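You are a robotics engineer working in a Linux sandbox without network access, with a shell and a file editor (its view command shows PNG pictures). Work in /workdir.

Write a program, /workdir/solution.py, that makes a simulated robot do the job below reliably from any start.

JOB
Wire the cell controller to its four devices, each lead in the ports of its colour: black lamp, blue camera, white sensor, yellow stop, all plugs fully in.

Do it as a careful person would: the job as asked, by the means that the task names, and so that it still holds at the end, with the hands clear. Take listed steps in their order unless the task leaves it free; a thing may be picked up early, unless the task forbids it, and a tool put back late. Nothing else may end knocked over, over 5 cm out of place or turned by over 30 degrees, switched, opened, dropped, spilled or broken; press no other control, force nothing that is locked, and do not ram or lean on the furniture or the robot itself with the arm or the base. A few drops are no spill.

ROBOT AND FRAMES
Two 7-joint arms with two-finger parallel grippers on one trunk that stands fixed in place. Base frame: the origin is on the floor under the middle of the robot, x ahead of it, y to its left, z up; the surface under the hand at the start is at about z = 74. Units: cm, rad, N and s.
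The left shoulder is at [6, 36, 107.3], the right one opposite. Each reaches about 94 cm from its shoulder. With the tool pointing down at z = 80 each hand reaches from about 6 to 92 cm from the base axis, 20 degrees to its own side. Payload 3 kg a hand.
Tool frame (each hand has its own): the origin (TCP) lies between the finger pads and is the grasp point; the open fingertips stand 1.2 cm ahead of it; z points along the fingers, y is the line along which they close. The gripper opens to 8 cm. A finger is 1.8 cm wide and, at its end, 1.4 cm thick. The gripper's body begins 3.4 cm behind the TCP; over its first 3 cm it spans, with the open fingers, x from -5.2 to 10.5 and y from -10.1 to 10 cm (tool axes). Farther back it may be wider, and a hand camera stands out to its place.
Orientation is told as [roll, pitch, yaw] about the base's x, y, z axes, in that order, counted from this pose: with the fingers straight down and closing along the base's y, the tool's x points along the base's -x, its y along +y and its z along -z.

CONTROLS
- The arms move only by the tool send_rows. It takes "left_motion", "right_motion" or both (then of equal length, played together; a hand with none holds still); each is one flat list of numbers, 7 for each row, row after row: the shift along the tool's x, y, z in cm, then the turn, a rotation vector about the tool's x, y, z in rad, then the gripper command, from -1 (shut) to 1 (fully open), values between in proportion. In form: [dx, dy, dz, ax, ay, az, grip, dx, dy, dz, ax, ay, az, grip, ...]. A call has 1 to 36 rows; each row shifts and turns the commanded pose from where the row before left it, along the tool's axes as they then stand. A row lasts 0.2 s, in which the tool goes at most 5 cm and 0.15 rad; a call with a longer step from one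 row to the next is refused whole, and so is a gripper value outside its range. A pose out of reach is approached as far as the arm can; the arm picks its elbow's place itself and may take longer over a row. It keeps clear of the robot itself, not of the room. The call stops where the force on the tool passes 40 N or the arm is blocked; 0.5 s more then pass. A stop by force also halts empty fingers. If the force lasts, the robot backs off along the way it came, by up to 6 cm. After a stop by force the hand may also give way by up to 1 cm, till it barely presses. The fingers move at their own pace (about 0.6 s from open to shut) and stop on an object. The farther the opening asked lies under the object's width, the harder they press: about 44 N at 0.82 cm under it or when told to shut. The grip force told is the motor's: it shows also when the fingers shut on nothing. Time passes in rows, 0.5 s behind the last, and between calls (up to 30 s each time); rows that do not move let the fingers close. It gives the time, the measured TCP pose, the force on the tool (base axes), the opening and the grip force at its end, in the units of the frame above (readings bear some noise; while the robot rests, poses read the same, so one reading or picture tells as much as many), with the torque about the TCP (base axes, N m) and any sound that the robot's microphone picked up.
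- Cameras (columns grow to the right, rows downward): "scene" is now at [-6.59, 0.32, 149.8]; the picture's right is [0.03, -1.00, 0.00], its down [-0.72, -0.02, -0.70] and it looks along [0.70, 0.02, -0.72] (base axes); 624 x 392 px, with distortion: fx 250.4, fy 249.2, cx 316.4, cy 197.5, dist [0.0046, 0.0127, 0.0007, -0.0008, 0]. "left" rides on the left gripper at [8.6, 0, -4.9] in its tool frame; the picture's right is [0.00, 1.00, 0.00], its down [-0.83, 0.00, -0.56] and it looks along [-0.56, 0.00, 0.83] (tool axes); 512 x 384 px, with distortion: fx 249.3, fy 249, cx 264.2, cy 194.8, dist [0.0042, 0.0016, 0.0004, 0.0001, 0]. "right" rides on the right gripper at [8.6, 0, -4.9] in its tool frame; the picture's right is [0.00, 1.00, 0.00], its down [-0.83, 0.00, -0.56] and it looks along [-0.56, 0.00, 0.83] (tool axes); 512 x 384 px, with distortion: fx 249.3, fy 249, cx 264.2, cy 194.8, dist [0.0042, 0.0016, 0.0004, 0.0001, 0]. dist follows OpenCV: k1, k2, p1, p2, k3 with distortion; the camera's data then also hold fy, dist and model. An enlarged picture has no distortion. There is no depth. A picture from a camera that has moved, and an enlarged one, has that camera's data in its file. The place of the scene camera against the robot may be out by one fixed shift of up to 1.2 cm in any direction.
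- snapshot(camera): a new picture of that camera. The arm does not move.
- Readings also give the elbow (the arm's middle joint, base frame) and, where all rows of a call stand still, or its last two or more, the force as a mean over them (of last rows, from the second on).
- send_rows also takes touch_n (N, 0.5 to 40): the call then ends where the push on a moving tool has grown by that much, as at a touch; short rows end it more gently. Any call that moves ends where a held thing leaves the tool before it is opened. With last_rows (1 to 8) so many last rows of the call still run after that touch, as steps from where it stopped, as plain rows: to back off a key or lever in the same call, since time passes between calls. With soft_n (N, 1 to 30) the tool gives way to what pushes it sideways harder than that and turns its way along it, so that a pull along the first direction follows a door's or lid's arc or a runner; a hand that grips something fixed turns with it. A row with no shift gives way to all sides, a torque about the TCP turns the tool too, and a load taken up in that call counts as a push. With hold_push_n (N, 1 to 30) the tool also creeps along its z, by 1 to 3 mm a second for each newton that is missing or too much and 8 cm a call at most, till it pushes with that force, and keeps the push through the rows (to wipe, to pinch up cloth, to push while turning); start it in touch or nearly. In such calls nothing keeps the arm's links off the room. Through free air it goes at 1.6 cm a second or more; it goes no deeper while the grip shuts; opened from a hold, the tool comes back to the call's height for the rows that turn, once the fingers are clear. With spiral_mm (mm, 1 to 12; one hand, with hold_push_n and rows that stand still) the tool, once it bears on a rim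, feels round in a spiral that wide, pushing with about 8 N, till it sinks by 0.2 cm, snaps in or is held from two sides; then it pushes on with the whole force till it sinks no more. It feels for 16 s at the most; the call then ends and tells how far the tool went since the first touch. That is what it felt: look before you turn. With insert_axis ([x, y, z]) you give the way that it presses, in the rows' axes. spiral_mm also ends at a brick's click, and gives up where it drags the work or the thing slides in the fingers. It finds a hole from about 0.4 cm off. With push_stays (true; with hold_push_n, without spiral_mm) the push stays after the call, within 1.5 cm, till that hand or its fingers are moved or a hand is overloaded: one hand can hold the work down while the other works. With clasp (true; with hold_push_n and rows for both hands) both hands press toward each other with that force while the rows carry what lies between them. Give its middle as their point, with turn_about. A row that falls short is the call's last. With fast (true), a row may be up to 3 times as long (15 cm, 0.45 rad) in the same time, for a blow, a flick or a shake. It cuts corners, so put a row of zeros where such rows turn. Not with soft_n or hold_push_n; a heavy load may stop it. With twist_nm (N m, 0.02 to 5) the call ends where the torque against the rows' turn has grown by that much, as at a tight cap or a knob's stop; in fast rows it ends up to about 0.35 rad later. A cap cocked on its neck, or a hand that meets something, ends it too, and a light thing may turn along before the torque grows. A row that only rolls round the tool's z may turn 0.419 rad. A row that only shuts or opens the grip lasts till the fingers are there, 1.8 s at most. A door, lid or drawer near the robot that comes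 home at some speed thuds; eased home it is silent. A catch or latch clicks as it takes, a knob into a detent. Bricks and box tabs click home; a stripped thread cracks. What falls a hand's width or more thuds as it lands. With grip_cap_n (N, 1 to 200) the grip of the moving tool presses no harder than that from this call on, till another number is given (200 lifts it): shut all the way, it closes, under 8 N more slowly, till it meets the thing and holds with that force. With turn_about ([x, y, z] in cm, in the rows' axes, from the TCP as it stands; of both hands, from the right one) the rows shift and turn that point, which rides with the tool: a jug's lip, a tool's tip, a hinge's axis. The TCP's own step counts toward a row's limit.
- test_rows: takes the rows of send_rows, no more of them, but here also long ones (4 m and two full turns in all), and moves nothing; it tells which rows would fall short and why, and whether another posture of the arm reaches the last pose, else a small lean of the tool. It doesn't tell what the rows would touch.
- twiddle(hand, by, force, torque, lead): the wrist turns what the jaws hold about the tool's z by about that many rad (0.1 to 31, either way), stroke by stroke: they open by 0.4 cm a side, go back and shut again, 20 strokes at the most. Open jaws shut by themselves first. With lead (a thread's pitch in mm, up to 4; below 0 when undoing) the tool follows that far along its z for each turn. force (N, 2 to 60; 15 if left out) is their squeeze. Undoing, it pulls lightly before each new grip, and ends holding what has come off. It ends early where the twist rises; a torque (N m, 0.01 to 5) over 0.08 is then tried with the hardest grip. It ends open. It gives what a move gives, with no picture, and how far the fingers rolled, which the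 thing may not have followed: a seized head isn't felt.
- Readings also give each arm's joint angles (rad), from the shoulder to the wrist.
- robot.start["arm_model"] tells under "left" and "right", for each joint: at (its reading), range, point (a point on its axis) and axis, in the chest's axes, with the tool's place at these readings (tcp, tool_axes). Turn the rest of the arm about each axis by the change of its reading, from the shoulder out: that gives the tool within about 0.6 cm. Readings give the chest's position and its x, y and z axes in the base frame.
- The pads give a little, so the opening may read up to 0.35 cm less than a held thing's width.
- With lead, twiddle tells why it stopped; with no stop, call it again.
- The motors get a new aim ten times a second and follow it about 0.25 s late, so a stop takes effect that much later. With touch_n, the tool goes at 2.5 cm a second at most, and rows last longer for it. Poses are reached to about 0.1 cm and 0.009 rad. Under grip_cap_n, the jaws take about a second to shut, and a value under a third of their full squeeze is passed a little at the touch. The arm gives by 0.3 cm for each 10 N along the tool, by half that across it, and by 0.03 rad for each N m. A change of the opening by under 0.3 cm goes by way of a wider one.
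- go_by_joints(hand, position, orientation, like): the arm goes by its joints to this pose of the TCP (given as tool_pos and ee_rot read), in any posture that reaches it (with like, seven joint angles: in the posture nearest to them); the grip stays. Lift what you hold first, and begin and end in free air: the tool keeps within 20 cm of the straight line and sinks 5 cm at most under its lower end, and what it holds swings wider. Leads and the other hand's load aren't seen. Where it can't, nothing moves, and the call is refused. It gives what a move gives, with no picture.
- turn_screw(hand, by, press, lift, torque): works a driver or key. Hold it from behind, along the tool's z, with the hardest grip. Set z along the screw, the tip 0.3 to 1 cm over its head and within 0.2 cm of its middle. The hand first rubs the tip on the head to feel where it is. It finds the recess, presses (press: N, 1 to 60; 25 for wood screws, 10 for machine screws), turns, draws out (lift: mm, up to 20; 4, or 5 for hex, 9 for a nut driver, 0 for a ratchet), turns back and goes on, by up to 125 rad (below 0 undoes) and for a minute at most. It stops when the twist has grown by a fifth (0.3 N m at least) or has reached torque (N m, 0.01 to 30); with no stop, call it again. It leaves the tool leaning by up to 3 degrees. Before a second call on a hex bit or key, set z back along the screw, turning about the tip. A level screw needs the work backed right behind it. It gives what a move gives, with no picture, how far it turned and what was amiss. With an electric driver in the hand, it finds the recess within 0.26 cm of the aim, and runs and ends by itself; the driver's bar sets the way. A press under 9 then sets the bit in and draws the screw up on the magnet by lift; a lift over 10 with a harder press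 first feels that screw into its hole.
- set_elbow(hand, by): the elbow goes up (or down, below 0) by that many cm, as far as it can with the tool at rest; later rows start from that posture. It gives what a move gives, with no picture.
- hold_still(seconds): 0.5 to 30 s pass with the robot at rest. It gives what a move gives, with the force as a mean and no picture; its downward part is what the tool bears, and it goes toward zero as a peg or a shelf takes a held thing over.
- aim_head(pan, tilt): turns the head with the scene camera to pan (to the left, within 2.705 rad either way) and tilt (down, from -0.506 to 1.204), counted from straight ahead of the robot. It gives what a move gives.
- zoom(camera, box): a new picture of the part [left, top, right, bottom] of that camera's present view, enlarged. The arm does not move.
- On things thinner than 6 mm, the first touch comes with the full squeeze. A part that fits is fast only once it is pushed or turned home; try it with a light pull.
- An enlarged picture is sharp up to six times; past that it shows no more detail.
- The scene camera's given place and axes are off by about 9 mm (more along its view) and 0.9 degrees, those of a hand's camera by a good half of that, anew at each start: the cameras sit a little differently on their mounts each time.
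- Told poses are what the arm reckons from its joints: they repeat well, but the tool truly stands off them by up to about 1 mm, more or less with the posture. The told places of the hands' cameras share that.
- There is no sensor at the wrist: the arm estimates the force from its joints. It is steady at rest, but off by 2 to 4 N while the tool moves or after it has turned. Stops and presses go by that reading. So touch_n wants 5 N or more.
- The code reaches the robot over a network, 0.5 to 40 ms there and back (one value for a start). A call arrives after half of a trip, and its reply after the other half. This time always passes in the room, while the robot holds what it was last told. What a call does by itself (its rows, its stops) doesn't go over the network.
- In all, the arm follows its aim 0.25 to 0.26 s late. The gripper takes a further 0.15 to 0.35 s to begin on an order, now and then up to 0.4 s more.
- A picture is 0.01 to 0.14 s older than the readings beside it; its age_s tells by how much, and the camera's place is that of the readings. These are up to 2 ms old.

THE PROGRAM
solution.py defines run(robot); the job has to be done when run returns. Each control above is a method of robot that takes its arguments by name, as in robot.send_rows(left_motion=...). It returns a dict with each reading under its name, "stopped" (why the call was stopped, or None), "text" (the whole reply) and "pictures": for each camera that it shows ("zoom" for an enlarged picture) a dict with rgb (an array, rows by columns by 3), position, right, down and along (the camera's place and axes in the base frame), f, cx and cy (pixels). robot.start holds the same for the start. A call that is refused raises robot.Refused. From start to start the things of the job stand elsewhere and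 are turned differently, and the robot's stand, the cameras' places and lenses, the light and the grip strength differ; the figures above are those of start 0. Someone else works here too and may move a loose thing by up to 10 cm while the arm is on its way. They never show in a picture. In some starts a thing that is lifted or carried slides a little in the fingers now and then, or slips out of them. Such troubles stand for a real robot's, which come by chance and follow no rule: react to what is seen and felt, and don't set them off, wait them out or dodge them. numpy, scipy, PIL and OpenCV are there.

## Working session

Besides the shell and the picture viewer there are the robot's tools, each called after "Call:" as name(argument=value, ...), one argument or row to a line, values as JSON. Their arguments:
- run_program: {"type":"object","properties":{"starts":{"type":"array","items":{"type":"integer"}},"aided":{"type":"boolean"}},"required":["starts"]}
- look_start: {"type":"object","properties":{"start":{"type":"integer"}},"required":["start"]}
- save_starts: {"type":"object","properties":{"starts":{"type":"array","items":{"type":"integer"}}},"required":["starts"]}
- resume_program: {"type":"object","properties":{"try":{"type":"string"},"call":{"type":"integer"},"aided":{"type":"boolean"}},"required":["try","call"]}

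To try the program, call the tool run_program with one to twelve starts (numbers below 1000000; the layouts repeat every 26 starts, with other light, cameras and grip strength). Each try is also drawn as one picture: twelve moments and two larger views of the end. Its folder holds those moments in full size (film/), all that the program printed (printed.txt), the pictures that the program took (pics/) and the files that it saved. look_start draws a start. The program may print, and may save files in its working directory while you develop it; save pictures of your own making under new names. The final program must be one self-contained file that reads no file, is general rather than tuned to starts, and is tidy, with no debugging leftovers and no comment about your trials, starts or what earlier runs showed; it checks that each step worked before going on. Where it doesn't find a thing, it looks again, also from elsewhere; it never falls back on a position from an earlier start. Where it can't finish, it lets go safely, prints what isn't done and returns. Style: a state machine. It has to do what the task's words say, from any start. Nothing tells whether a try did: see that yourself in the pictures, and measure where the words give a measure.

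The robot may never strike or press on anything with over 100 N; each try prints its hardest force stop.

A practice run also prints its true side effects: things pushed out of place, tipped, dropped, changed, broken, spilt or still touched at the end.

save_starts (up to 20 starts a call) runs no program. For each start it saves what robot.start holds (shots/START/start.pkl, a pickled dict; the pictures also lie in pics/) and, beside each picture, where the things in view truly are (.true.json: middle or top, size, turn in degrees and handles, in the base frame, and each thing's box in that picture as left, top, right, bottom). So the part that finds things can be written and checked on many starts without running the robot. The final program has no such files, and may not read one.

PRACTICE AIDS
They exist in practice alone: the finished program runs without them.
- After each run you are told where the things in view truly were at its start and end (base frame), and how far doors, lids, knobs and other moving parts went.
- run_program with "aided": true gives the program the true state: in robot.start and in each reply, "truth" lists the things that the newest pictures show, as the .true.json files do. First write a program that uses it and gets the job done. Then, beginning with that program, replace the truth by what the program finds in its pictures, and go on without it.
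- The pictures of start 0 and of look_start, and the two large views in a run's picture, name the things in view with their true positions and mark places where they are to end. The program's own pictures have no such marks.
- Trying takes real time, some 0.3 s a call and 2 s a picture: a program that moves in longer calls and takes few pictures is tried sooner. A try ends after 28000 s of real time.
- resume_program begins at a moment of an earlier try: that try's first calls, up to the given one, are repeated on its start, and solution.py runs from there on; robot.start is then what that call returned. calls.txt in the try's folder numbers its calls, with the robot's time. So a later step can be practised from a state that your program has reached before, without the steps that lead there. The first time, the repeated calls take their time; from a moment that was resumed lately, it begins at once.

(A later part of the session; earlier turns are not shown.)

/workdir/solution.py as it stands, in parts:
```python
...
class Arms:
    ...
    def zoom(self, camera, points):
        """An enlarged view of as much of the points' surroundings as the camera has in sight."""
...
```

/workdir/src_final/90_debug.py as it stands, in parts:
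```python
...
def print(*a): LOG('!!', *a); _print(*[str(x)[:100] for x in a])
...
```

Call:
run_program(
  starts=[714,715,716,717,718,719,720,721,722,723,724,725],
)

```text
start 714: the program ran to its end; ended at 690 s after 401 calls; force stops 0; side effects: none; picture: runs/053_start714/film.png
truly, at the start (base frame, cm): yellow lead middle [53.4, -7.8, 74.3]; yellow plug middle [54.6, 17.1, 74.7], turned -3.0 degrees; yellow plug middle [51.8, -32.8, 74.7], turned 177.0 degrees; blue lead middle [59.9, -9.2, 74.3]; blue plug middle [60.4, 14.9, 74.7], turned -1.0 degrees; blue plug middle [59.9, -33.4, 74.7], turned 179.0 degrees; black lead middle [73.4, 6.4, 74.3]; black plug middle [72.5, 30.3, 74.7], turned 2.0 degrees; black plug middle [73.9, -17.6, 74.7], turned -178.0 degrees; white lead middle [70.2, -0.2, 74.3]; white plug middle [70.8, 23.7, 74.7], turned -1.0 degrees; white plug middle [70.0, -24.2, 74.7], turned 179.0 degrees
truly, at the end (base frame, cm): yellow lead middle [64.5, -16.5, 76.2]; yellow plug middle [76.5, -3.0, 78.0], turned -90.0 degrees; yellow plug middle [76.5, -30.0, 78.0], turned -90.0 degrees; blue lead middle [63.3, 14.0, 75.9]; blue plug middle [75.6, 20.0, 78.0], turned -90.0 degrees; blue plug middle [75.6, 8.7, 78.0], turned -90.0 degrees; black lead middle [64.5, 16.5, 75.7]; black plug middle [75.4, 30.0, 77.9], turned -90.0 degrees; black plug middle [75.5, 3.0, 78.0], turned -90.0 degrees; white lead middle [63.4, -14.4, 75.7]; white plug middle [75.4, -8.7, 78.0], turned -90.0 degrees; white plug middle [75.5, -20.0, 78.0], turned -90.0 degrees; palm cover middle [57.0, -52.9, 74.4], turned -2.0 degrees; thumb nut middle [67.5, -51.5, 74.7], turned 90.0 degrees; gripper palm middle [55.7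, -65.0, 76.0], turned -87.0 degrees; thumb nut middle [73.7, -51.5, 74.7], turned 90.0 degrees
carry: stopped in row 5 (right hand): the held thing left the tool; the commanded pose is now the measured one
plug_in: stopped in row 8 (left hand): the held thing left the tool; the commanded pose is now the measured one
plug_in: stopped in row 8 (left hand): the held thing left the tool; the commanded pose is now the measured one
All eight plugs are in.

start 715: the program ran to its end; ended at 664 s after 377 calls; force stops 0; side effects: none; picture: runs/053_start715/film.png
truly, at the start (base frame, cm): yellow lead middle [67.4, -12.9, 74.3]; yellow plug middle [73.3, 11.4, 74.7], turned -16.0 degrees; yellow plug middle [61.2, -37.2, 74.7], turned 169.0 degrees; blue lead middle [64.0, -6.7, 74.4]; blue plug middle [60.3, 17.1, 74.7], turned 9.0 degrees; blue plug middle [69.1, -30.3, 74.7], turned -168.0 degrees; black lead middle [69.3, 7.6, 74.4]; black plug middle [74.6, 30.8, 74.7], turned -9.0 degrees; black plug middle [59.3, -13.8, 74.7], turned 141.0 degrees; white lead middle [72.4, -1.4, 74.3]; white plug middle [71.9, 22.5, 74.8], turned 7.0 degrees; white plug middle [72.5, -25.3, 74.7], turned -180.0 degrees; thumb nut middle [67.5, -51.5, 74.7], turned 90.0 degrees; palm cover middle [57.0, -52.9, 74.4], turned -2.0 degrees; thumb nut middle [73.7, -51.5, 74.7], turned 90.0 degrees
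truly, at the end (base frame, cm): yellow lead middle [64.5, -16.5, 76.2]; yellow plug middle [76.5, -3.0, 78.0], turned -90.0 degrees; yellow plug middle [76.5, -30.0, 78.0], turned -90.0 degrees; blue lead middle [63.4, 14.5, 75.7]; blue plug middle [75.6, 20.0, 78.0], turned -90.0 degrees; blue plug middle [75.6, 8.7, 78.0], turned -90.0 degrees; black lead middle [64.5, 16.3, 76.1]; black plug middle [75.5, 30.0, 78.0], turned -90.0 degrees; black plug middle [75.5, 3.0, 78.0], turned -90.0 degrees; white lead middle [63.4, -14.5, 75.7]; white plug middle [75.4, -8.7, 78.0], turned -90.0 degrees; white plug middle [75.5, -20.0, 78.0], turned -90.0 degrees; palm cover middle [57.0, -52.9, 74.4], turned -2.0 degrees; thumb nut middle [67.5, -51.5, 74.7], turned 90.0 degrees; gripper palm middle [55.7, -65.0, 76.0], turned -87.0 degrees; thumb nut middle [73.7, -51.5, 74.7], turned 90.0 degrees
All eight plugs are in.

start 716: the program ran to its end; ended at 603 s after 366 calls; force stops 0; side effects: none; picture: runs/053_start716/film.png
truly, at the start (base frame, cm): yellow lead middle [52.3, 5.8, 74.3]; yellow plug middle [49.5, 30.6, 74.7], turned 6.0 degrees; yellow plug middle [54.7, -19.1, 74.7], turned -174.0 degrees; blue lead middle [57.5, -4.2, 74.3]; blue plug middle [58.0, 19.9, 74.7], turned -1.0 degrees; blue plug middle [57.3, -28.4, 74.7], turned 179.0 degrees; black lead middle [69.1, 11.6, 74.3]; black plug middle [72.4, 35.4, 74.7], turned -8.0 degrees; black plug middle [65.6, -12.1, 74.7], turned 172.0 degrees; white lead middle [73.5, -11.4, 74.3]; white plug middle [76.0, 12.0, 74.7], turned -17.0 degrees; white plug middle [76.4, -35.0, 74.7], turned -170.0 degrees; palm cover middle [57.0, -52.9, 74.4], turned -2.0 degrees
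truly, at the end (base frame, cm): yellow lead middle [64.5, -16.5, 76.2]; yellow plug middle [76.5, -3.0, 78.0], turned -90.0 degrees; yellow plug middle [76.5, -30.0, 78.0], turned -90.0 degrees; blue lead middle [63.3, 14.7, 75.9]; blue plug middle [75.6, 20.0, 78.0], turned -90.0 degrees; blue plug middle [75.6, 8.7, 78.1], turned -90.0 degrees; black lead middle [64.6, 16.5, 75.9]; black plug middle [75.5, 30.0, 78.0], turned -90.0 degrees; black plug middle [75.5, 3.0, 78.0], turned -89.0 degrees; white lead middle [63.4, -14.5, 75.8]; white plug middle [75.4, -8.7, 78.0], turned -90.0 degrees; white plug middle [75.4, -20.0, 78.0], turned -90.0 degrees; palm cover middle [57.0, -52.9, 74.4], turned -2.0 degrees; thumb nut middle [67.5, -51.5, 74.7], turned 90.0 degrees; gripper palm middle [55.7, -65.0, 76.0], turned -87.0 degrees; thumb nut middle [73.7, -51.5, 74.7], turned 90.0 degrees
All eight plugs are in.

start 717: the program ran to its end; ended at 635 s after 380 calls; force stops 0; side effects: none; picture: runs/053_start717/film.png
truly, at the start (base frame, cm): yellow lead middle [52.7, -1.2, 74.3]; yellow plug middle [50.8, 23.7, 74.7], turned 4.0 degrees; yellow plug middle [54.4, -26.2, 74.7], turned -176.0 degrees; blue lead middle [58.2, -0.5, 74.3]; blue plug middle [57.3, 23.6, 74.7], turned 3.0 degrees; blue plug middle [59.5, -24.6, 74.7], turned -177.0 degrees; black lead middle [74.2, -14.1, 74.3]; black plug middle [75.4, 9.8, 74.7], turned -7.0 degrees; black plug middle [74.8, -38.0, 74.7], turned -178.0 degrees; white lead middle [72.3, -2.1, 74.3]; white plug middle [74.2, 21.8, 74.7], turned -6.0 degrees; white plug middle [70.7, -26.0, 74.7], turned 176.0 degrees
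truly, at the end (base frame, cm): yellow lead middle [64.5, -21.4, 76.2]; yellow plug middle [76.5, -8.0, 78.0], turned -90.0 degrees; yellow plug middle [76.5, -34.9, 78.0], turned -91.0 degrees; blue lead middle [63.3, 9.7, 75.9]; blue plug middle [75.6, 15.0, 78.0], turned -90.0 degrees; blue plug middle [75.6, 3.7, 78.0], turned -90.0 degrees; black lead middle [64.6, 11.5, 75.9]; black plug middle [75.5, 25.0, 78.0], turned -90.0 degrees; black plug middle [75.5, -2.0, 78.0], turned -90.0 degrees; white lead middle [63.5, -19.4, 75.7]; white plug middle [75.4, -13.6, 78.0], turned -90.0 degrees; white plug middle [75.5, -25.0, 78.0], turned -90.0 degrees; palm cover middle [57.0, -57.9, 74.4], turned -2.0 degrees; thumb nut middle [67.5, -56.5, 74.7], turned 90.0 degrees; gripper palm middle [55.7, -70.0, 76.0], turned -87.0 degrees; thumb nut middle [73.7, -56.5, 74.7], turned 90.0 degrees
All eight plugs are in.

start 718: the program ran to its end; ended at 609 s after 366 calls; force stops 0; side effects: none; picture: runs/053_start718/film.png
truly, at the start (base frame, cm): yellow lead middle [50.7, 1.7, 74.3]; yellow plug middle [49.8, 26.7, 74.7], turned 2.0 degrees; yellow plug middle [51.3, -23.3, 74.7], turned -178.0 degrees; blue lead middle [69.9, -8.4, 74.3]; blue plug middle [75.8, 15.0, 74.7], turned -13.0 degrees; blue plug middle [65.0, -32.0, 74.7], turned 166.0 degrees; black lead middle [64.4, 1.5, 74.3]; black plug middle [63.7, 25.4, 74.7], turned 1.0 degrees; black plug middle [64.8, -22.5, 74.7], turned -179.0 degrees; white lead middle [72.8, 4.6, 74.4]; white plug middle [69.8, 28.0, 74.7], turned -4.0 degrees; white plug middle [75.1, -18.9, 74.7], turned 170.0 degrees; palm cover middle [57.0, -52.9, 74.4], turned -2.0 degrees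; thumb nut middle [67.5, -51.5, 74.7], turned 90.0 degrees; thumb nut middle [73.7, -51.5, 74.7], turned 90.0 degrees
truly, at the end (base frame, cm): yellow lead middle [64.5, -16.5, 76.2]; yellow plug middle [76.5, -3.0, 78.0], turned -90.0 degrees; yellow plug middle [76.5, -30.0, 78.0], turned -90.0 degrees; blue lead middle [63.4, 14.5, 75.7]; blue plug middle [75.6, 20.0, 78.0], turned -90.0 degrees; blue plug middle [75.6, 8.7, 78.0], turned -89.0 degrees; black lead middle [64.5, 16.5, 76.1]; black plug middle [75.5, 30.0, 78.0], turned -90.0 degrees; black plug middle [75.5, 3.0, 78.0], turned -89.0 degrees; white lead middle [63.4, -14.5, 75.7]; white plug middle [75.5, -8.7, 78.0], turned -90.0 degrees; white plug middle [75.5, -20.0, 78.0], turned -90.0 degrees; palm cover middle [57.0, -52.9, 74.4], turned -2.0 degrees; thumb nut middle [67.5, -51.5, 74.7], turned 90.0 degrees; gripper palm middle [55.7, -65.0, 76.0], turned -87.0 degrees; thumb nut middle [73.7, -51.5, 74.7], turned 90.0 degrees
All eight plugs are in.

start 719: the program ran to its end; ended at 746 s after 453 calls; force stops 0; side effects: none; picture: runs/053_start719/film.png
truly, at the start (base frame, cm): yellow lead middle [56.3, -14.8, 74.3]; yellow plug middle [55.9, 10.2, 74.7], turned 1.0 degrees; yellow plug middle [56.3, -39.8, 74.7], turned -179.0 degrees; blue lead middle [70.5, 8.3, 74.4]; blue plug middle [67.6, 32.2, 74.7], turned 6.0 degrees; blue plug middle [75.5, -15.3, 74.7], turned -166.0 degrees; black lead middle [62.0, 7.1, 74.3]; black plug middle [62.7, 31.1, 74.7], turned -2.0 degrees; black plug middle [61.0, -16.9, 74.7], turned 178.0 degrees; white lead middle [72.0, -7.6, 74.3]; white plug middle [73.6, 16.3, 74.7], turned -3.0 degrees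; white plug middle [70.8, -31.5, 74.7], turned 178.0 degrees
truly, at the end (base frame, cm): yellow lead middle [64.5, -16.5, 76.2]; yellow plug middle [76.5, -3.0, 78.0], turned -90.0 degrees; yellow plug middle [76.5, -30.0, 78.0], turned -90.0 degrees; blue lead middle [63.4, 14.6, 75.7]; blue plug middle [75.6, 20.0, 78.0], turned -90.0 degrees; blue plug middle [75.6, 8.7, 78.0], turned -90.0 degrees; black lead middle [64.5, 16.5, 76.2]; black plug middle [75.5, 30.0, 78.0], turned -90.0 degrees; black plug middle [75.5, 3.0, 78.0], turned -90.0 degrees; white lead middle [63.4, -14.5, 75.7]; white plug middle [75.4, -8.7, 78.0], turned -90.0 degrees; white plug middle [75.5, -20.0, 78.0], turned -90.0 degrees; palm cover middle [57.0, -52.9, 74.4], turned -2.0 degrees; thumb nut middle [67.5, -51.5, 74.7], turned 90.0 degrees; gripper palm middle [55.7, -65.0, 76.0], turned -87.0 degrees; thumb nut middle [73.7, -51.5, 74.7], turned 90.0 degrees
All eight plugs are in.

start 720: the program ran to its end; ended at 593 s after 350 calls; force stops 0; side effects: none; picture: runs/053_start720/film.png
truly, at the start (base frame, cm): yellow lead middle [54.3, -2.8, 74.3]; yellow plug middle [55.6, 22.1, 74.7], turned -3.0 degrees; yellow plug middle [52.6, -27.8, 74.7], turned 177.0 degrees; blue lead middle [58.3, 2.8, 74.3]; blue plug middle [60.1, 26.9, 74.7], turned -1.0 degrees; blue plug middle [56.5, -21.4, 74.7], turned 176.0 degrees; black lead middle [61.6, 11.2, 74.3]; black plug middle [61.1, 35.1, 74.7], turned 5.0 degrees; black plug middle [61.8, -12.8, 74.7], turned -179.0 degrees; white lead middle [71.4, 16.1, 74.3]; white plug middle [70.7, 40.1, 74.7], turned 2.0 degrees; white plug middle [72.4, -7.8, 74.7], turned -178.0 degrees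; palm cover middle [57.0, -47.9, 74.4], turned -2.0 degrees; thumb nut middle [67.5, -46.5, 74.7], turned 90.0 degrees; thumb nut middle [73.7, -46.5, 74.7], turned 90.0 degrees
truly, at the end (base frame, cm): yellow lead middle [64.5, -11.5, 76.2]; yellow plug middle [76.5, 2.0, 78.0], turned -91.0 degrees; yellow plug middle [76.5, -25.0, 78.0], turned -90.0 degrees; blue lead middle [63.3, 19.7, 75.8]; blue plug middle [75.6, 25.0, 78.0], turned -90.0 degrees; blue plug middle [75.6, 13.7, 78.0], turned -90.0 degrees; black lead middle [64.6, 21.5, 75.9]; black plug middle [75.5, 35.0, 78.0], turned -91.0 degrees; black plug middle [75.5, 8.0, 78.0], turned -90.0 degrees; white lead middle [63.4, -9.4, 75.7]; white plug middle [75.4, -3.7, 78.0], turned -91.0 degrees; white plug middle [75.5, -15.0, 78.0], turned -90.0 degrees; palm cover middle [57.0, -47.9, 74.4], turned -2.0 degrees; gripper palm middle [55.7, -60.0, 76.0], turned -87.0 degrees; thumb nut middle [67.5, -46.5, 74.7], turned 90.0 degrees; left gripper finger middle [69.8, -54.9, 75.6], turned -90.0 degrees
All eight plugs are in.

start 721: the program ran to its end; ended at 613 s after 376 calls; force stops 0; side effects: none; picture: runs/053_start721/film.png
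truly, at the start (base frame, cm): yellow lead middle [49.8, -3.3, 74.3]; yellow plug middle [45.0, 21.2, 74.7], turned 11.0 degrees; yellow plug middle [54.3, -27.9, 74.7], turned -169.0 degrees; blue lead middle [54.0, 5.3, 74.3]; blue plug middle [50.9, 29.2, 74.7], turned 8.0 degrees; blue plug middle [57.4, -18.7, 74.7], turned -172.0 degrees; black lead middle [68.4, 8.8, 74.4]; black plug middle [63.2, 32.1, 74.7], turned 9.0 degrees; black plug middle [73.0, -14.6, 74.7], turned -175.0 degrees; white lead middle [68.2, -8.9, 74.3]; white plug middle [70.1, 14.8, 74.7], turned -10.0 degrees; white plug middle [68.6, -32.8, 74.7], turned 177.0 degrees
truly, at the end (base frame, cm): yellow lead middle [64.5, -16.5, 76.1]; yellow plug middle [76.5, -3.0, 78.0], turned -91.0 degrees; yellow plug middle [76.5, -30.0, 78.0], turned -90.0 degrees; blue lead middle [63.3, 14.8, 75.8]; blue plug middle [75.6, 20.0, 78.0], turned -90.0 degrees; blue plug middle [75.6, 8.7, 78.0], turned -90.0 degrees; black lead middle [64.6, 16.4, 75.9]; black plug middle [75.5, 30.0, 78.0], turned -90.0 degrees; black plug middle [75.5, 3.0, 78.0], turned -90.0 degrees; white lead middle [63.4, -14.6, 75.6]; white plug middle [75.4, -8.7, 77.9], turned -90.0 degrees; white plug middle [75.4, -20.0, 78.0], turned -90.0 degrees; palm cover middle [57.0, -52.9, 74.4], turned -2.0 degrees; thumb nut middle [67.5, -51.5, 74.7], turned 90.0 degrees; gripper palm middle [55.7, -65.0, 76.0], turned -87.0 degrees; thumb nut middle [73.7, -51.5, 74.7], turned 90.0 degrees
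All eight plugs are in.

start 722: the program ran to its end; ended at 684 s after 399 calls; force stops 0; side effects: none; picture: runs/053_start722/film.png
truly, at the start (base frame, cm): yellow lead middle [49.8, 5.8, 74.3]; yellow plug middle [48.0, 30.8, 74.7], turned 4.0 degrees; yellow plug middle [51.3, -19.1, 74.7], turned -176.0 degrees; blue lead middle [69.6, 10.7, 74.3]; blue plug middle [67.5, 34.7, 74.7], turned 5.0 degrees; blue plug middle [72.0, -13.4, 74.7], turned -175.0 degrees; black lead middle [68.4, -7.2, 74.3]; black plug middle [62.8, 16.1, 74.7], turned 13.0 degrees; black plug middle [73.8, -30.6, 74.7], turned -167.0 degrees; white lead middle [67.4, -1.0, 74.3]; white plug middle [69.6, 22.8, 74.7], turned -5.0 degrees; white plug middle [65.5, -24.9, 74.7], turned 175.0 degrees
truly, at the end (base frame, cm): yellow lead middle [64.3, -16.5, 76.9]; yellow plug middle [76.5, -3.0, 78.0], turned -90.0 degrees; yellow plug middle [76.5, -29.9, 78.0], turned -91.0 degrees; blue lead middle [63.4, 14.7, 75.7]; blue plug middle [75.6, 20.0, 78.0], turned -90.0 degrees; blue plug middle [75.6, 8.7, 78.0], turned -90.0 degrees; black lead middle [64.5, 16.6, 76.2]; black plug middle [75.4, 30.0, 78.1], turned -90.0 degrees; black plug middle [75.5, 3.0, 78.0], turned -90.0 degrees; white lead middle [63.0, -14.5, 76.4]; white plug middle [75.5, -20.0, 78.0], turned 90.0 degrees; white plug middle [75.5, -8.7, 78.0], turned 90.0 degrees; palm cover middle [57.0, -52.9, 74.4], turned -2.0 degrees; thumb nut middle [67.5, -51.5, 74.7], turned 90.0 degrees; gripper palm middle [55.7, -65.0, 76.0], turned -87.0 degrees; thumb nut middle [73.7, -51.5, 74.7], turned 90.0 degrees
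All eight plugs are in.

start 723: the program ran to its end; ended at 622 s after 373 calls; force stops 0; side effects: none; picture: runs/053_start723/film.png
truly, at the start (base frame, cm): yellow lead middle [54.2, -7.1, 74.3]; yellow plug middle [49.4, 17.4, 74.7], turned 11.0 degrees; yellow plug middle [58.8, -31.7, 74.7], turned -169.0 degrees; blue lead middle [71.6, -11.8, 74.3]; blue plug middle [75.6, 12.0, 74.7], turned -9.0 degrees; blue plug middle [68.1, -35.7, 74.7], turned 171.0 degrees; black lead middle [67.9, 9.1, 74.4]; black plug middle [62.4, 32.3, 74.7], turned 13.0 degrees; black plug middle [75.6, -13.4, 74.7], turned -158.0 degrees; white lead middle [70.8, 5.3, 74.4]; white plug middle [74.7, 28.9, 74.7], turned -9.0 degrees; white plug middle [67.2, -18.3, 74.7], turned 173.0 degrees
truly, at the end (base frame, cm): yellow lead middle [64.5, -16.5, 76.2]; yellow plug middle [76.5, -3.0, 78.0], turned -91.0 degrees; yellow plug middle [76.5, -30.0, 78.0], turned -90.0 degrees; blue lead middle [63.4, 14.6, 75.7]; blue plug middle [75.6, 20.0, 78.0], turned -90.0 degrees; blue plug middle [75.6, 8.7, 78.0], turned -90.0 degrees; black lead middle [64.5, 16.5, 76.1]; black plug middle [75.5, 30.0, 78.0], turned -90.0 degrees; black plug middle [75.5, 3.0, 78.0], turned -90.0 degrees; white lead middle [63.4, -14.5, 75.7]; white plug middle [75.4, -8.7, 78.0], turned -90.0 degrees; white plug middle [75.4, -20.0, 78.0], turned -90.0 degrees; palm cover middle [57.0, -52.9, 74.4], turned -2.0 degrees; thumb nut middle [67.5, -51.5, 74.7], turned 90.0 degrees; gripper palm middle [55.7, -65.0, 76.0], turned -87.0 degrees; thumb nut middle [73.7, -51.5, 74.7], turned 90.0 degrees
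All eight plugs are in.

start 724: the program ran to its end; ended at 621 s after 361 calls; force stops 0; side effects: none; picture: runs/053_start724/film.png
truly, at the start (base frame, cm): yellow lead middle [57.9, -11.4, 74.3]; yellow plug middle [61.0, 13.4, 74.7], turned -7.0 degrees; yellow plug middle [54.5, -36.2, 74.7], turned 173.0 degrees; blue lead middle [54.6, 2.9, 74.3]; blue plug middle [54.1, 27.0, 74.7], turned 4.0 degrees; blue plug middle [53.3, -21.2, 74.7], turned 173.0 degrees; black lead middle [74.3, -7.3, 74.3]; black plug middle [76.0, 16.6, 74.7], turned -4.0 degrees; black plug middle [72.2, -31.2, 74.7], turned 175.0 degrees; white lead middle [68.4, 11.9, 74.3]; white plug middle [69.6, 35.8, 74.7], turned -2.0 degrees; white plug middle [67.6, -12.0, 74.7], turned 178.0 degrees; thumb nut middle [67.5, -51.5, 74.7], turned 90.0 degrees; palm cover middle [57.0, -52.9, 74.4], turned -2.0 degrees; thumb nut middle [73.7, -51.5, 74.7], turned 90.0 degrees
truly, at the end (base frame, cm): yellow lead middle [64.5, -16.5, 76.2]; yellow plug middle [76.5, -3.0, 78.0], turned -90.0 degrees; yellow plug middle [76.5, -30.0, 78.0], turned -90.0 degrees; blue lead middle [63.3, 14.7, 75.9]; blue plug middle [75.6, 20.0, 78.0], turned -90.0 degrees; blue plug middle [75.6, 8.7, 78.0], turned -90.0 degrees; black lead middle [64.6, 16.5, 75.9]; black plug middle [75.5, 30.0, 78.0], turned -90.0 degrees; black plug middle [75.5, 3.0, 78.0], turned -90.0 degrees; white lead middle [63.4, -14.5, 75.7]; white plug middle [75.4, -8.7, 78.0], turned -90.0 degrees; white plug middle [75.4, -20.0, 78.0], turned -90.0 degrees; palm cover middle [57.0, -52.9, 74.4], turned -2.0 degrees; thumb nut middle [67.5, -51.5, 74.7], turned 90.0 degrees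; gripper palm middle [55.7, -65.0, 76.0], turned -87.0 degrees; thumb nut middle [73.7, -51.5, 74.7], turned 90.0 degrees
All eight plugs are in.

start 725: the program ran to its end; ended at 648 s after 374 calls; force stops 0; side effects: none; picture: runs/053_start725/film.png
truly, at the start (base frame, cm): yellow lead middle [51.2, -14.4, 74.3]; yellow plug middle [44.6, 9.7, 74.7], turned 15.0 degrees; yellow plug middle [57.5, -38.6, 74.7], turned -165.0 degrees; blue lead middle [53.9, -6.2, 74.3]; blue plug middle [50.9, 17.7, 74.7], turned 8.0 degrees; blue plug middle [57.3, -30.1, 74.7], turned -172.0 degrees; black lead middle [69.7, 4.0, 74.3]; black plug middle [63.5, 27.2, 74.7], turned 17.0 degrees; black plug middle [75.6, -19.2, 74.7], turned -165.0 degrees; white lead middle [65.4, -4.2, 74.3]; white plug middle [64.1, 19.7, 74.7], turned 4.0 degrees; white plug middle [67.1, -28.1, 74.7], turned -177.0 degrees; palm cover middle [57.0, -57.9, 74.4], turned -2.0 degrees
truly, at the end (base frame, cm): yellow lead middle [64.5, -21.5, 76.3]; yellow plug middle [76.5, -8.0, 78.0], turned -90.0 degrees; yellow plug middle [76.5, -35.0, 78.0], turned -90.0 degrees; blue lead middle [63.2, 9.9, 76.3]; blue plug middle [75.6, 15.0, 78.0], turned -90.0 degrees; blue plug middle [75.6, 3.7, 78.0], turned -90.0 degrees; black lead middle [64.5, 11.5, 76.4]; black plug middle [75.5, 25.0, 78.0], turned 58.0 degrees; black plug middle [75.5, -2.0, 78.0], turned 177.0 degrees; white lead middle [63.4, -19.4, 75.8]; white plug middle [75.5, -13.6, 78.0], turned -90.0 degrees; white plug middle [75.4, -25.0, 78.1], turned -90.0 degrees; palm cover middle [57.0, -57.9, 74.4], turned -2.0 degrees; thumb nut middle [67.5, -56.5, 74.7], turned 90.0 degrees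; gripper palm middle [55.7, -70.0, 76.0], turned -87.0 degrees; thumb nut middle [73.7, -56.5, 74.7], turned 90.0 degrees
All eight plugs are in.
```

Call:
run_program(
  starts=[726,727],
)

```text
start 726: the program ran to its end; ended at 533 s after 308 calls; force stops 0; side effects: none; picture: runs/054_start726/film.png
truly, at the start (base frame, cm): yellow lead middle [50.9, -3.0, 74.3]; yellow plug middle [50.2, 22.0, 74.7], turned 1.0 degrees; yellow plug middle [51.2, -28.0, 74.7], turned -179.0 degrees; blue lead middle [60.0, 6.2, 74.3]; blue plug middle [62.4, 30.2, 74.7], turned -5.0 degrees; blue plug middle [58.0, -17.9, 74.7], turned 175.0 degrees; black lead middle [68.5, -4.4, 74.3]; black plug middle [62.9, 18.9, 74.7], turned 13.0 degrees; black plug middle [73.8, -27.8, 74.7], turned -167.0 degrees; white lead middle [66.7, -5.6, 74.4]; white plug middle [72.4, 17.5, 74.7], turned -5.0 degrees; white plug middle [61.3, -28.6, 74.7], turned 174.0 degrees
truly, at the end (base frame, cm): yellow lead middle [64.6, -21.5, 75.8]; yellow plug middle [76.5, -8.0, 78.0], turned -90.0 degrees; yellow plug middle [76.5, -35.0, 78.0], turned -90.0 degrees; blue lead middle [63.3, 9.7, 75.9]; blue plug middle [75.6, 15.0, 78.0], turned -90.0 degrees; blue plug middle [75.6, 3.7, 78.0], turned -90.0 degrees; black lead middle [64.5, 11.5, 75.9]; black plug middle [75.4, 25.0, 78.1], turned -90.0 degrees; black plug middle [75.5, -2.0, 78.0], turned -90.0 degrees; white lead middle [63.3, -19.6, 76.0]; white plug middle [75.4, -13.7, 78.1], turned -90.0 degrees; white plug middle [75.5, -25.0, 78.0], turned -90.0 degrees; palm cover middle [57.0, -57.9, 74.4], turned -2.0 degrees; thumb nut middle [67.5, -56.5, 74.7], turned 90.0 degrees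; gripper palm middle [55.7, -70.0, 76.0], turned -87.0 degrees; thumb nut middle [73.7, -56.5, 74.7], turned 90.0 degrees
All eight plugs are in.

start 727: the program ran to its end; ended at 629 s after 359 calls; force stops 0; side effects: none; picture: runs/054_start727/film.png
truly, at the start (base frame, cm): yellow lead middle [55.0, -3.3, 74.3]; yellow plug middle [55.8, 21.7, 74.7], turned -2.0 degrees; yellow plug middle [53.8, -28.2, 74.7], turned 178.0 degrees; blue lead middle [71.6, 14.0, 74.3]; blue plug middle [71.4, 38.1, 74.7], turned 1.0 degrees; blue plug middle [72.5, -10.1, 74.8], turned -177.0 degrees; black lead middle [60.3, -0.2, 74.3]; black plug middle [60.1, 23.8, 74.7], turned 0.0 degrees; black plug middle [60.1, -24.2, 74.7], turned 180.0 degrees; white lead middle [72.3, 0.3, 74.3]; white plug middle [74.5, 24.1, 74.7], turned -5.0 degrees; white plug middle [70.7, -23.5, 74.7], turned 178.0 degrees; thumb nut middle [67.5, -46.5, 74.7], turned 90.0 degrees; palm cover middle [57.0, -47.9, 74.4], turned -2.0 degrees; thumb nut middle [73.7, -46.5, 74.7], turned 90.0 degrees
truly, at the end (base frame, cm): yellow lead middle [64.5, -11.5, 76.2]; yellow plug middle [76.5, 2.0, 78.0], turned -90.0 degrees; yellow plug middle [76.5, -25.0, 78.0], turned -90.0 degrees; blue lead middle [63.4, 19.6, 75.7]; blue plug middle [75.6, 25.0, 78.0], turned -90.0 degrees; blue plug middle [75.6, 13.7, 78.0], turned -90.0 degrees; black lead middle [64.5, 21.6, 76.1]; black plug middle [75.5, 35.0, 78.0], turned -90.0 degrees; black plug middle [75.5, 8.0, 78.0], turned -90.0 degrees; white lead middle [63.4, -9.4, 75.8]; white plug middle [75.4, -3.6, 78.0], turned -90.0 degrees; white plug middle [75.5, -15.0, 78.0], turned -90.0 degrees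; palm cover middle [57.0, -47.9, 74.4], turned -2.0 degrees; gripper palm middle [55.7, -60.0, 76.0], turned -87.0 degrees; thumb nut middle [67.5, -46.5, 74.7], turned 90.0 degrees; left gripper finger middle [69.8, -54.9, 75.6], turned -90.0 degrees
All eight plugs are in.
```

```bash
cd /workdir && ls runs/053_start725/pics | tail -6; ls runs/053_start725/film; python3 - <<'E'
import glob, cv2, numpy as np
rows=[]
for r in ('053_start725','053_start722','053_start714'):
    f=sorted(glob.glob(f'runs/{r}/pics/*.png'))[-2:]
    ims=[cv2.imread(x) for x in f]; print(f,[i.shape for i in ims])
    rows.append(np.hstack([cv2.resize(i[:int(i.shape[0]*.55)],(900,int(900*i.shape[0]*.55/i.shape[1])),interpolation=cv2.INTER_CUBIC) for i in ims]))
cv2.imwrite('v/a.png',np.vstack(rows))
E
grep -il -E "thud|crack|pop" runs/05[234]_*/*.txt; head -3 runs/053_start714/calls.txt; ls runs/053_start714
```

```text
349_zoom.json
349_zoom.png
421_zoom.json
421_zoom.png
422_zoom.json
422_zoom.png
00_0s.png
01_30s.png
02_65s.png
03_89s.png
04_113s.png
05_144s.png
06_200s.png
07_251s.png
08_315s.png
09_397s.png
10_556s.png
11_648s.png
['runs/053_start725/pics/421_zoom.png', 'runs/053_start725/pics/422_zoom.png'] [(388, 624, 3), (388, 624, 3)]
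['runs/053_start722/pics/447_zoom.png', 'runs/053_start722/pics/448_zoom.png'] [(388, 624, 3), (388, 624, 3)]
['runs/053_start714/pics/450_zoom.png', 'runs/053_start714/pics/451_zoom.png'] [(388, 624, 3), (388, 624, 3)]
1 0.1 s snapshot
2 0.1 s snapshot
3 4.8 s send_rows
calls.txt
film
film.png
pics
printed.txt
solution.py
```

View /workdir/v/a.png

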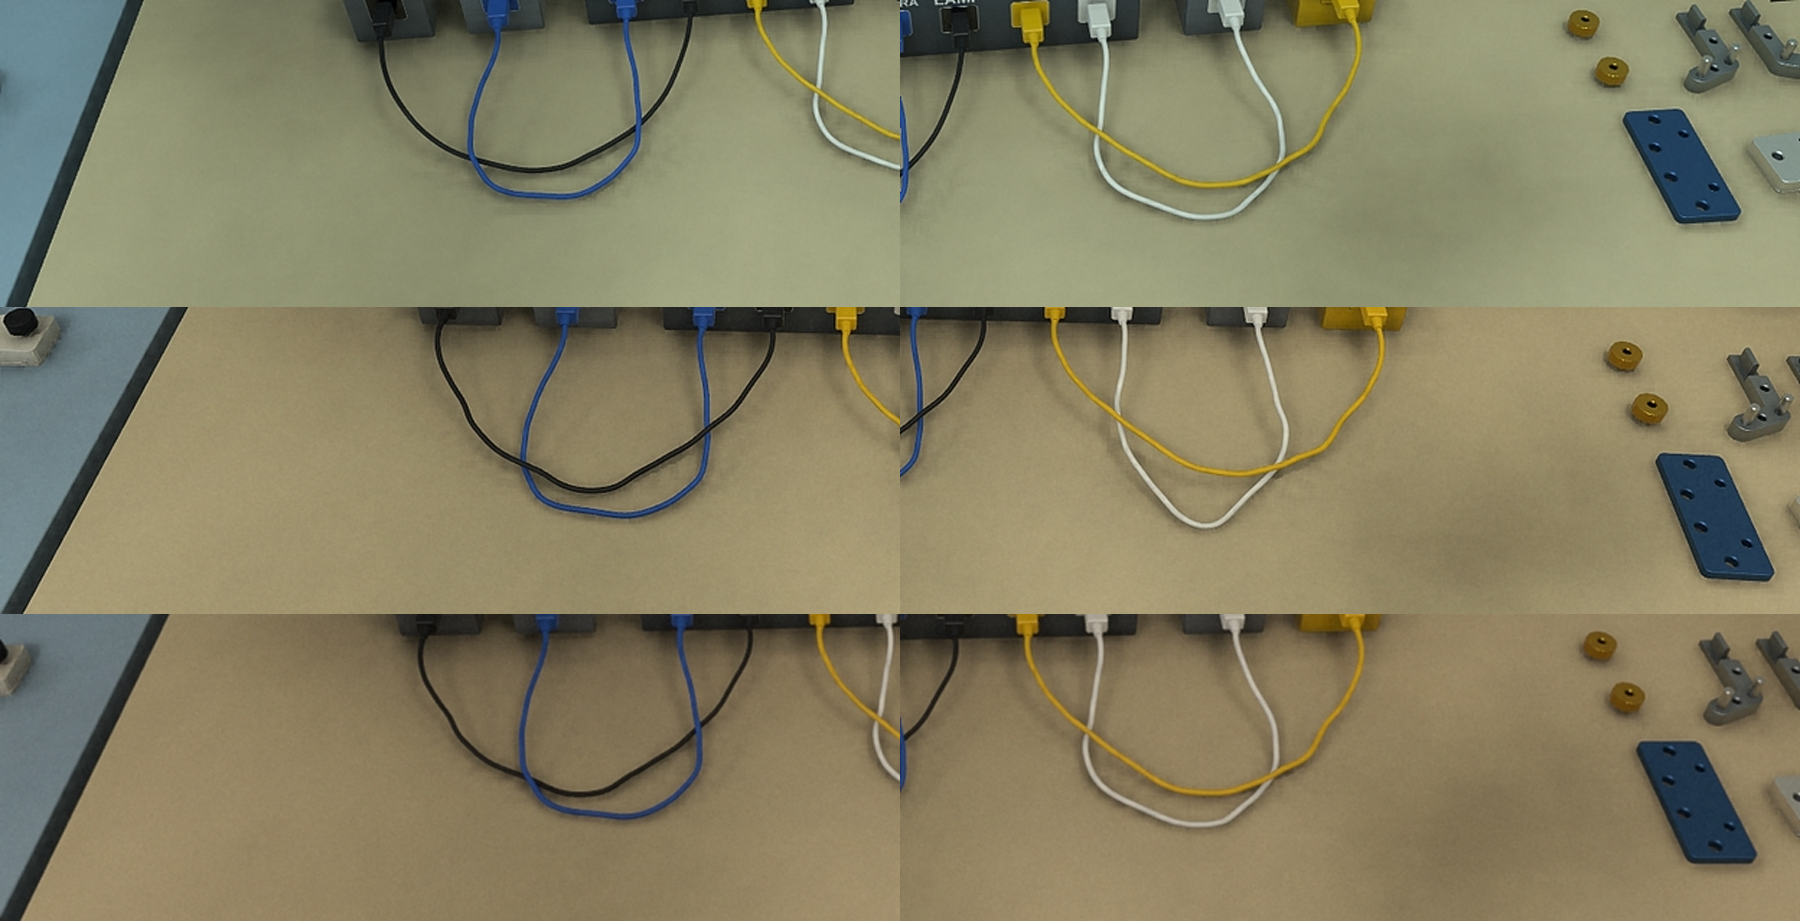

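View /workdir/runs/053_start725/film.png

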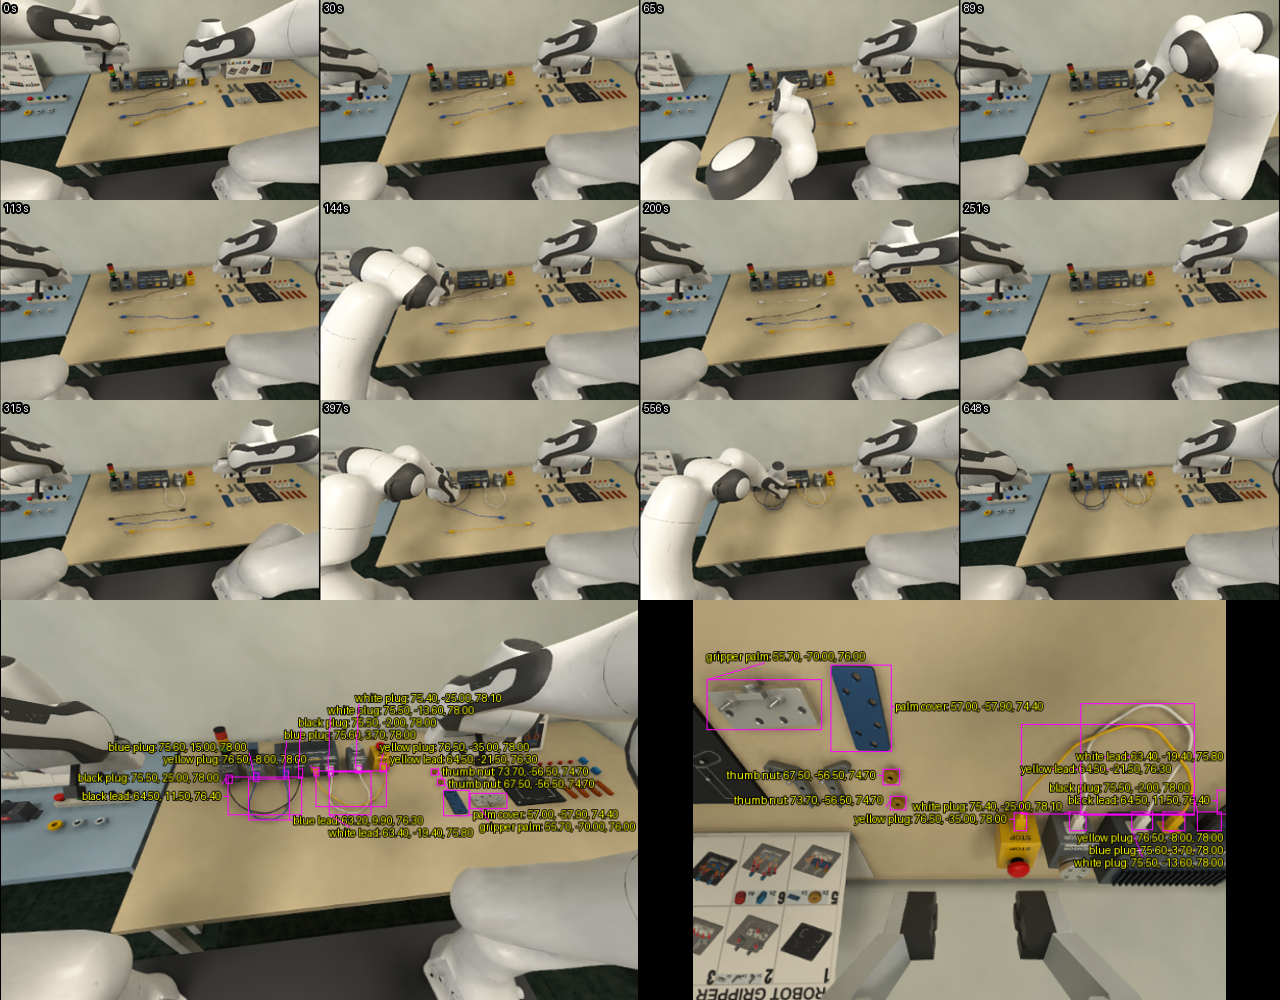

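```bash
cd /workdir && md5sum solution.py runs/052_start702/solution.py runs/054_start727/solution.py; cat runs/05[234]_*/printed.txt | cut -c1-70 | sort | uniq -c; python3 - <<'E'
import glob, cv2, numpy as np
ims=[]
for f in sorted(glob.glob('runs/053_start725/pics/*zoom.png')):
    i=cv2.imread(f)
    if i.shape[1]!=624:
        i=cv2.resize(i,(280,210)); cv2.putText(i,f[-12:-9],(3,15),0,.5,(0,0,200),1); ims.append(i)
while len(ims)%5: ims.append(ims[0]*0)
cv2.imwrite('v/a.png',np.vstack([np.hstack(ims[k:k+5]) for k in range(0,len(ims),5)]))
E
```

```text
7524b0cde01a9d644262d5f4a3606a26  solution.py
7524b0cde01a9d644262d5f4a3606a26  runs/052_start702/solution.py
7524b0cde01a9d644262d5f4a3606a26  runs/054_start727/solution.py
     26 All eight plugs are in.
      1 carry: stopped in row 5 (right hand): the held thing left the tool; th
      2 plug_in: stopped in row 8 (left hand): the held thing left the tool; t
```

View /workdir/v/a.png

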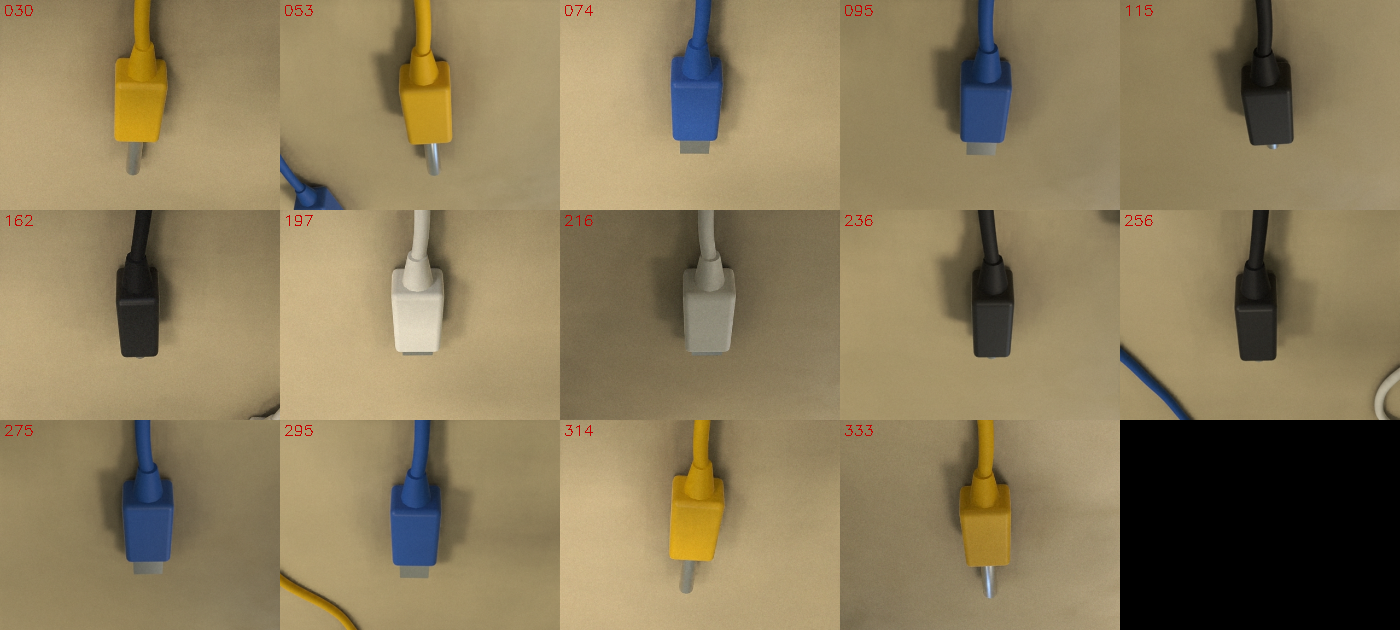

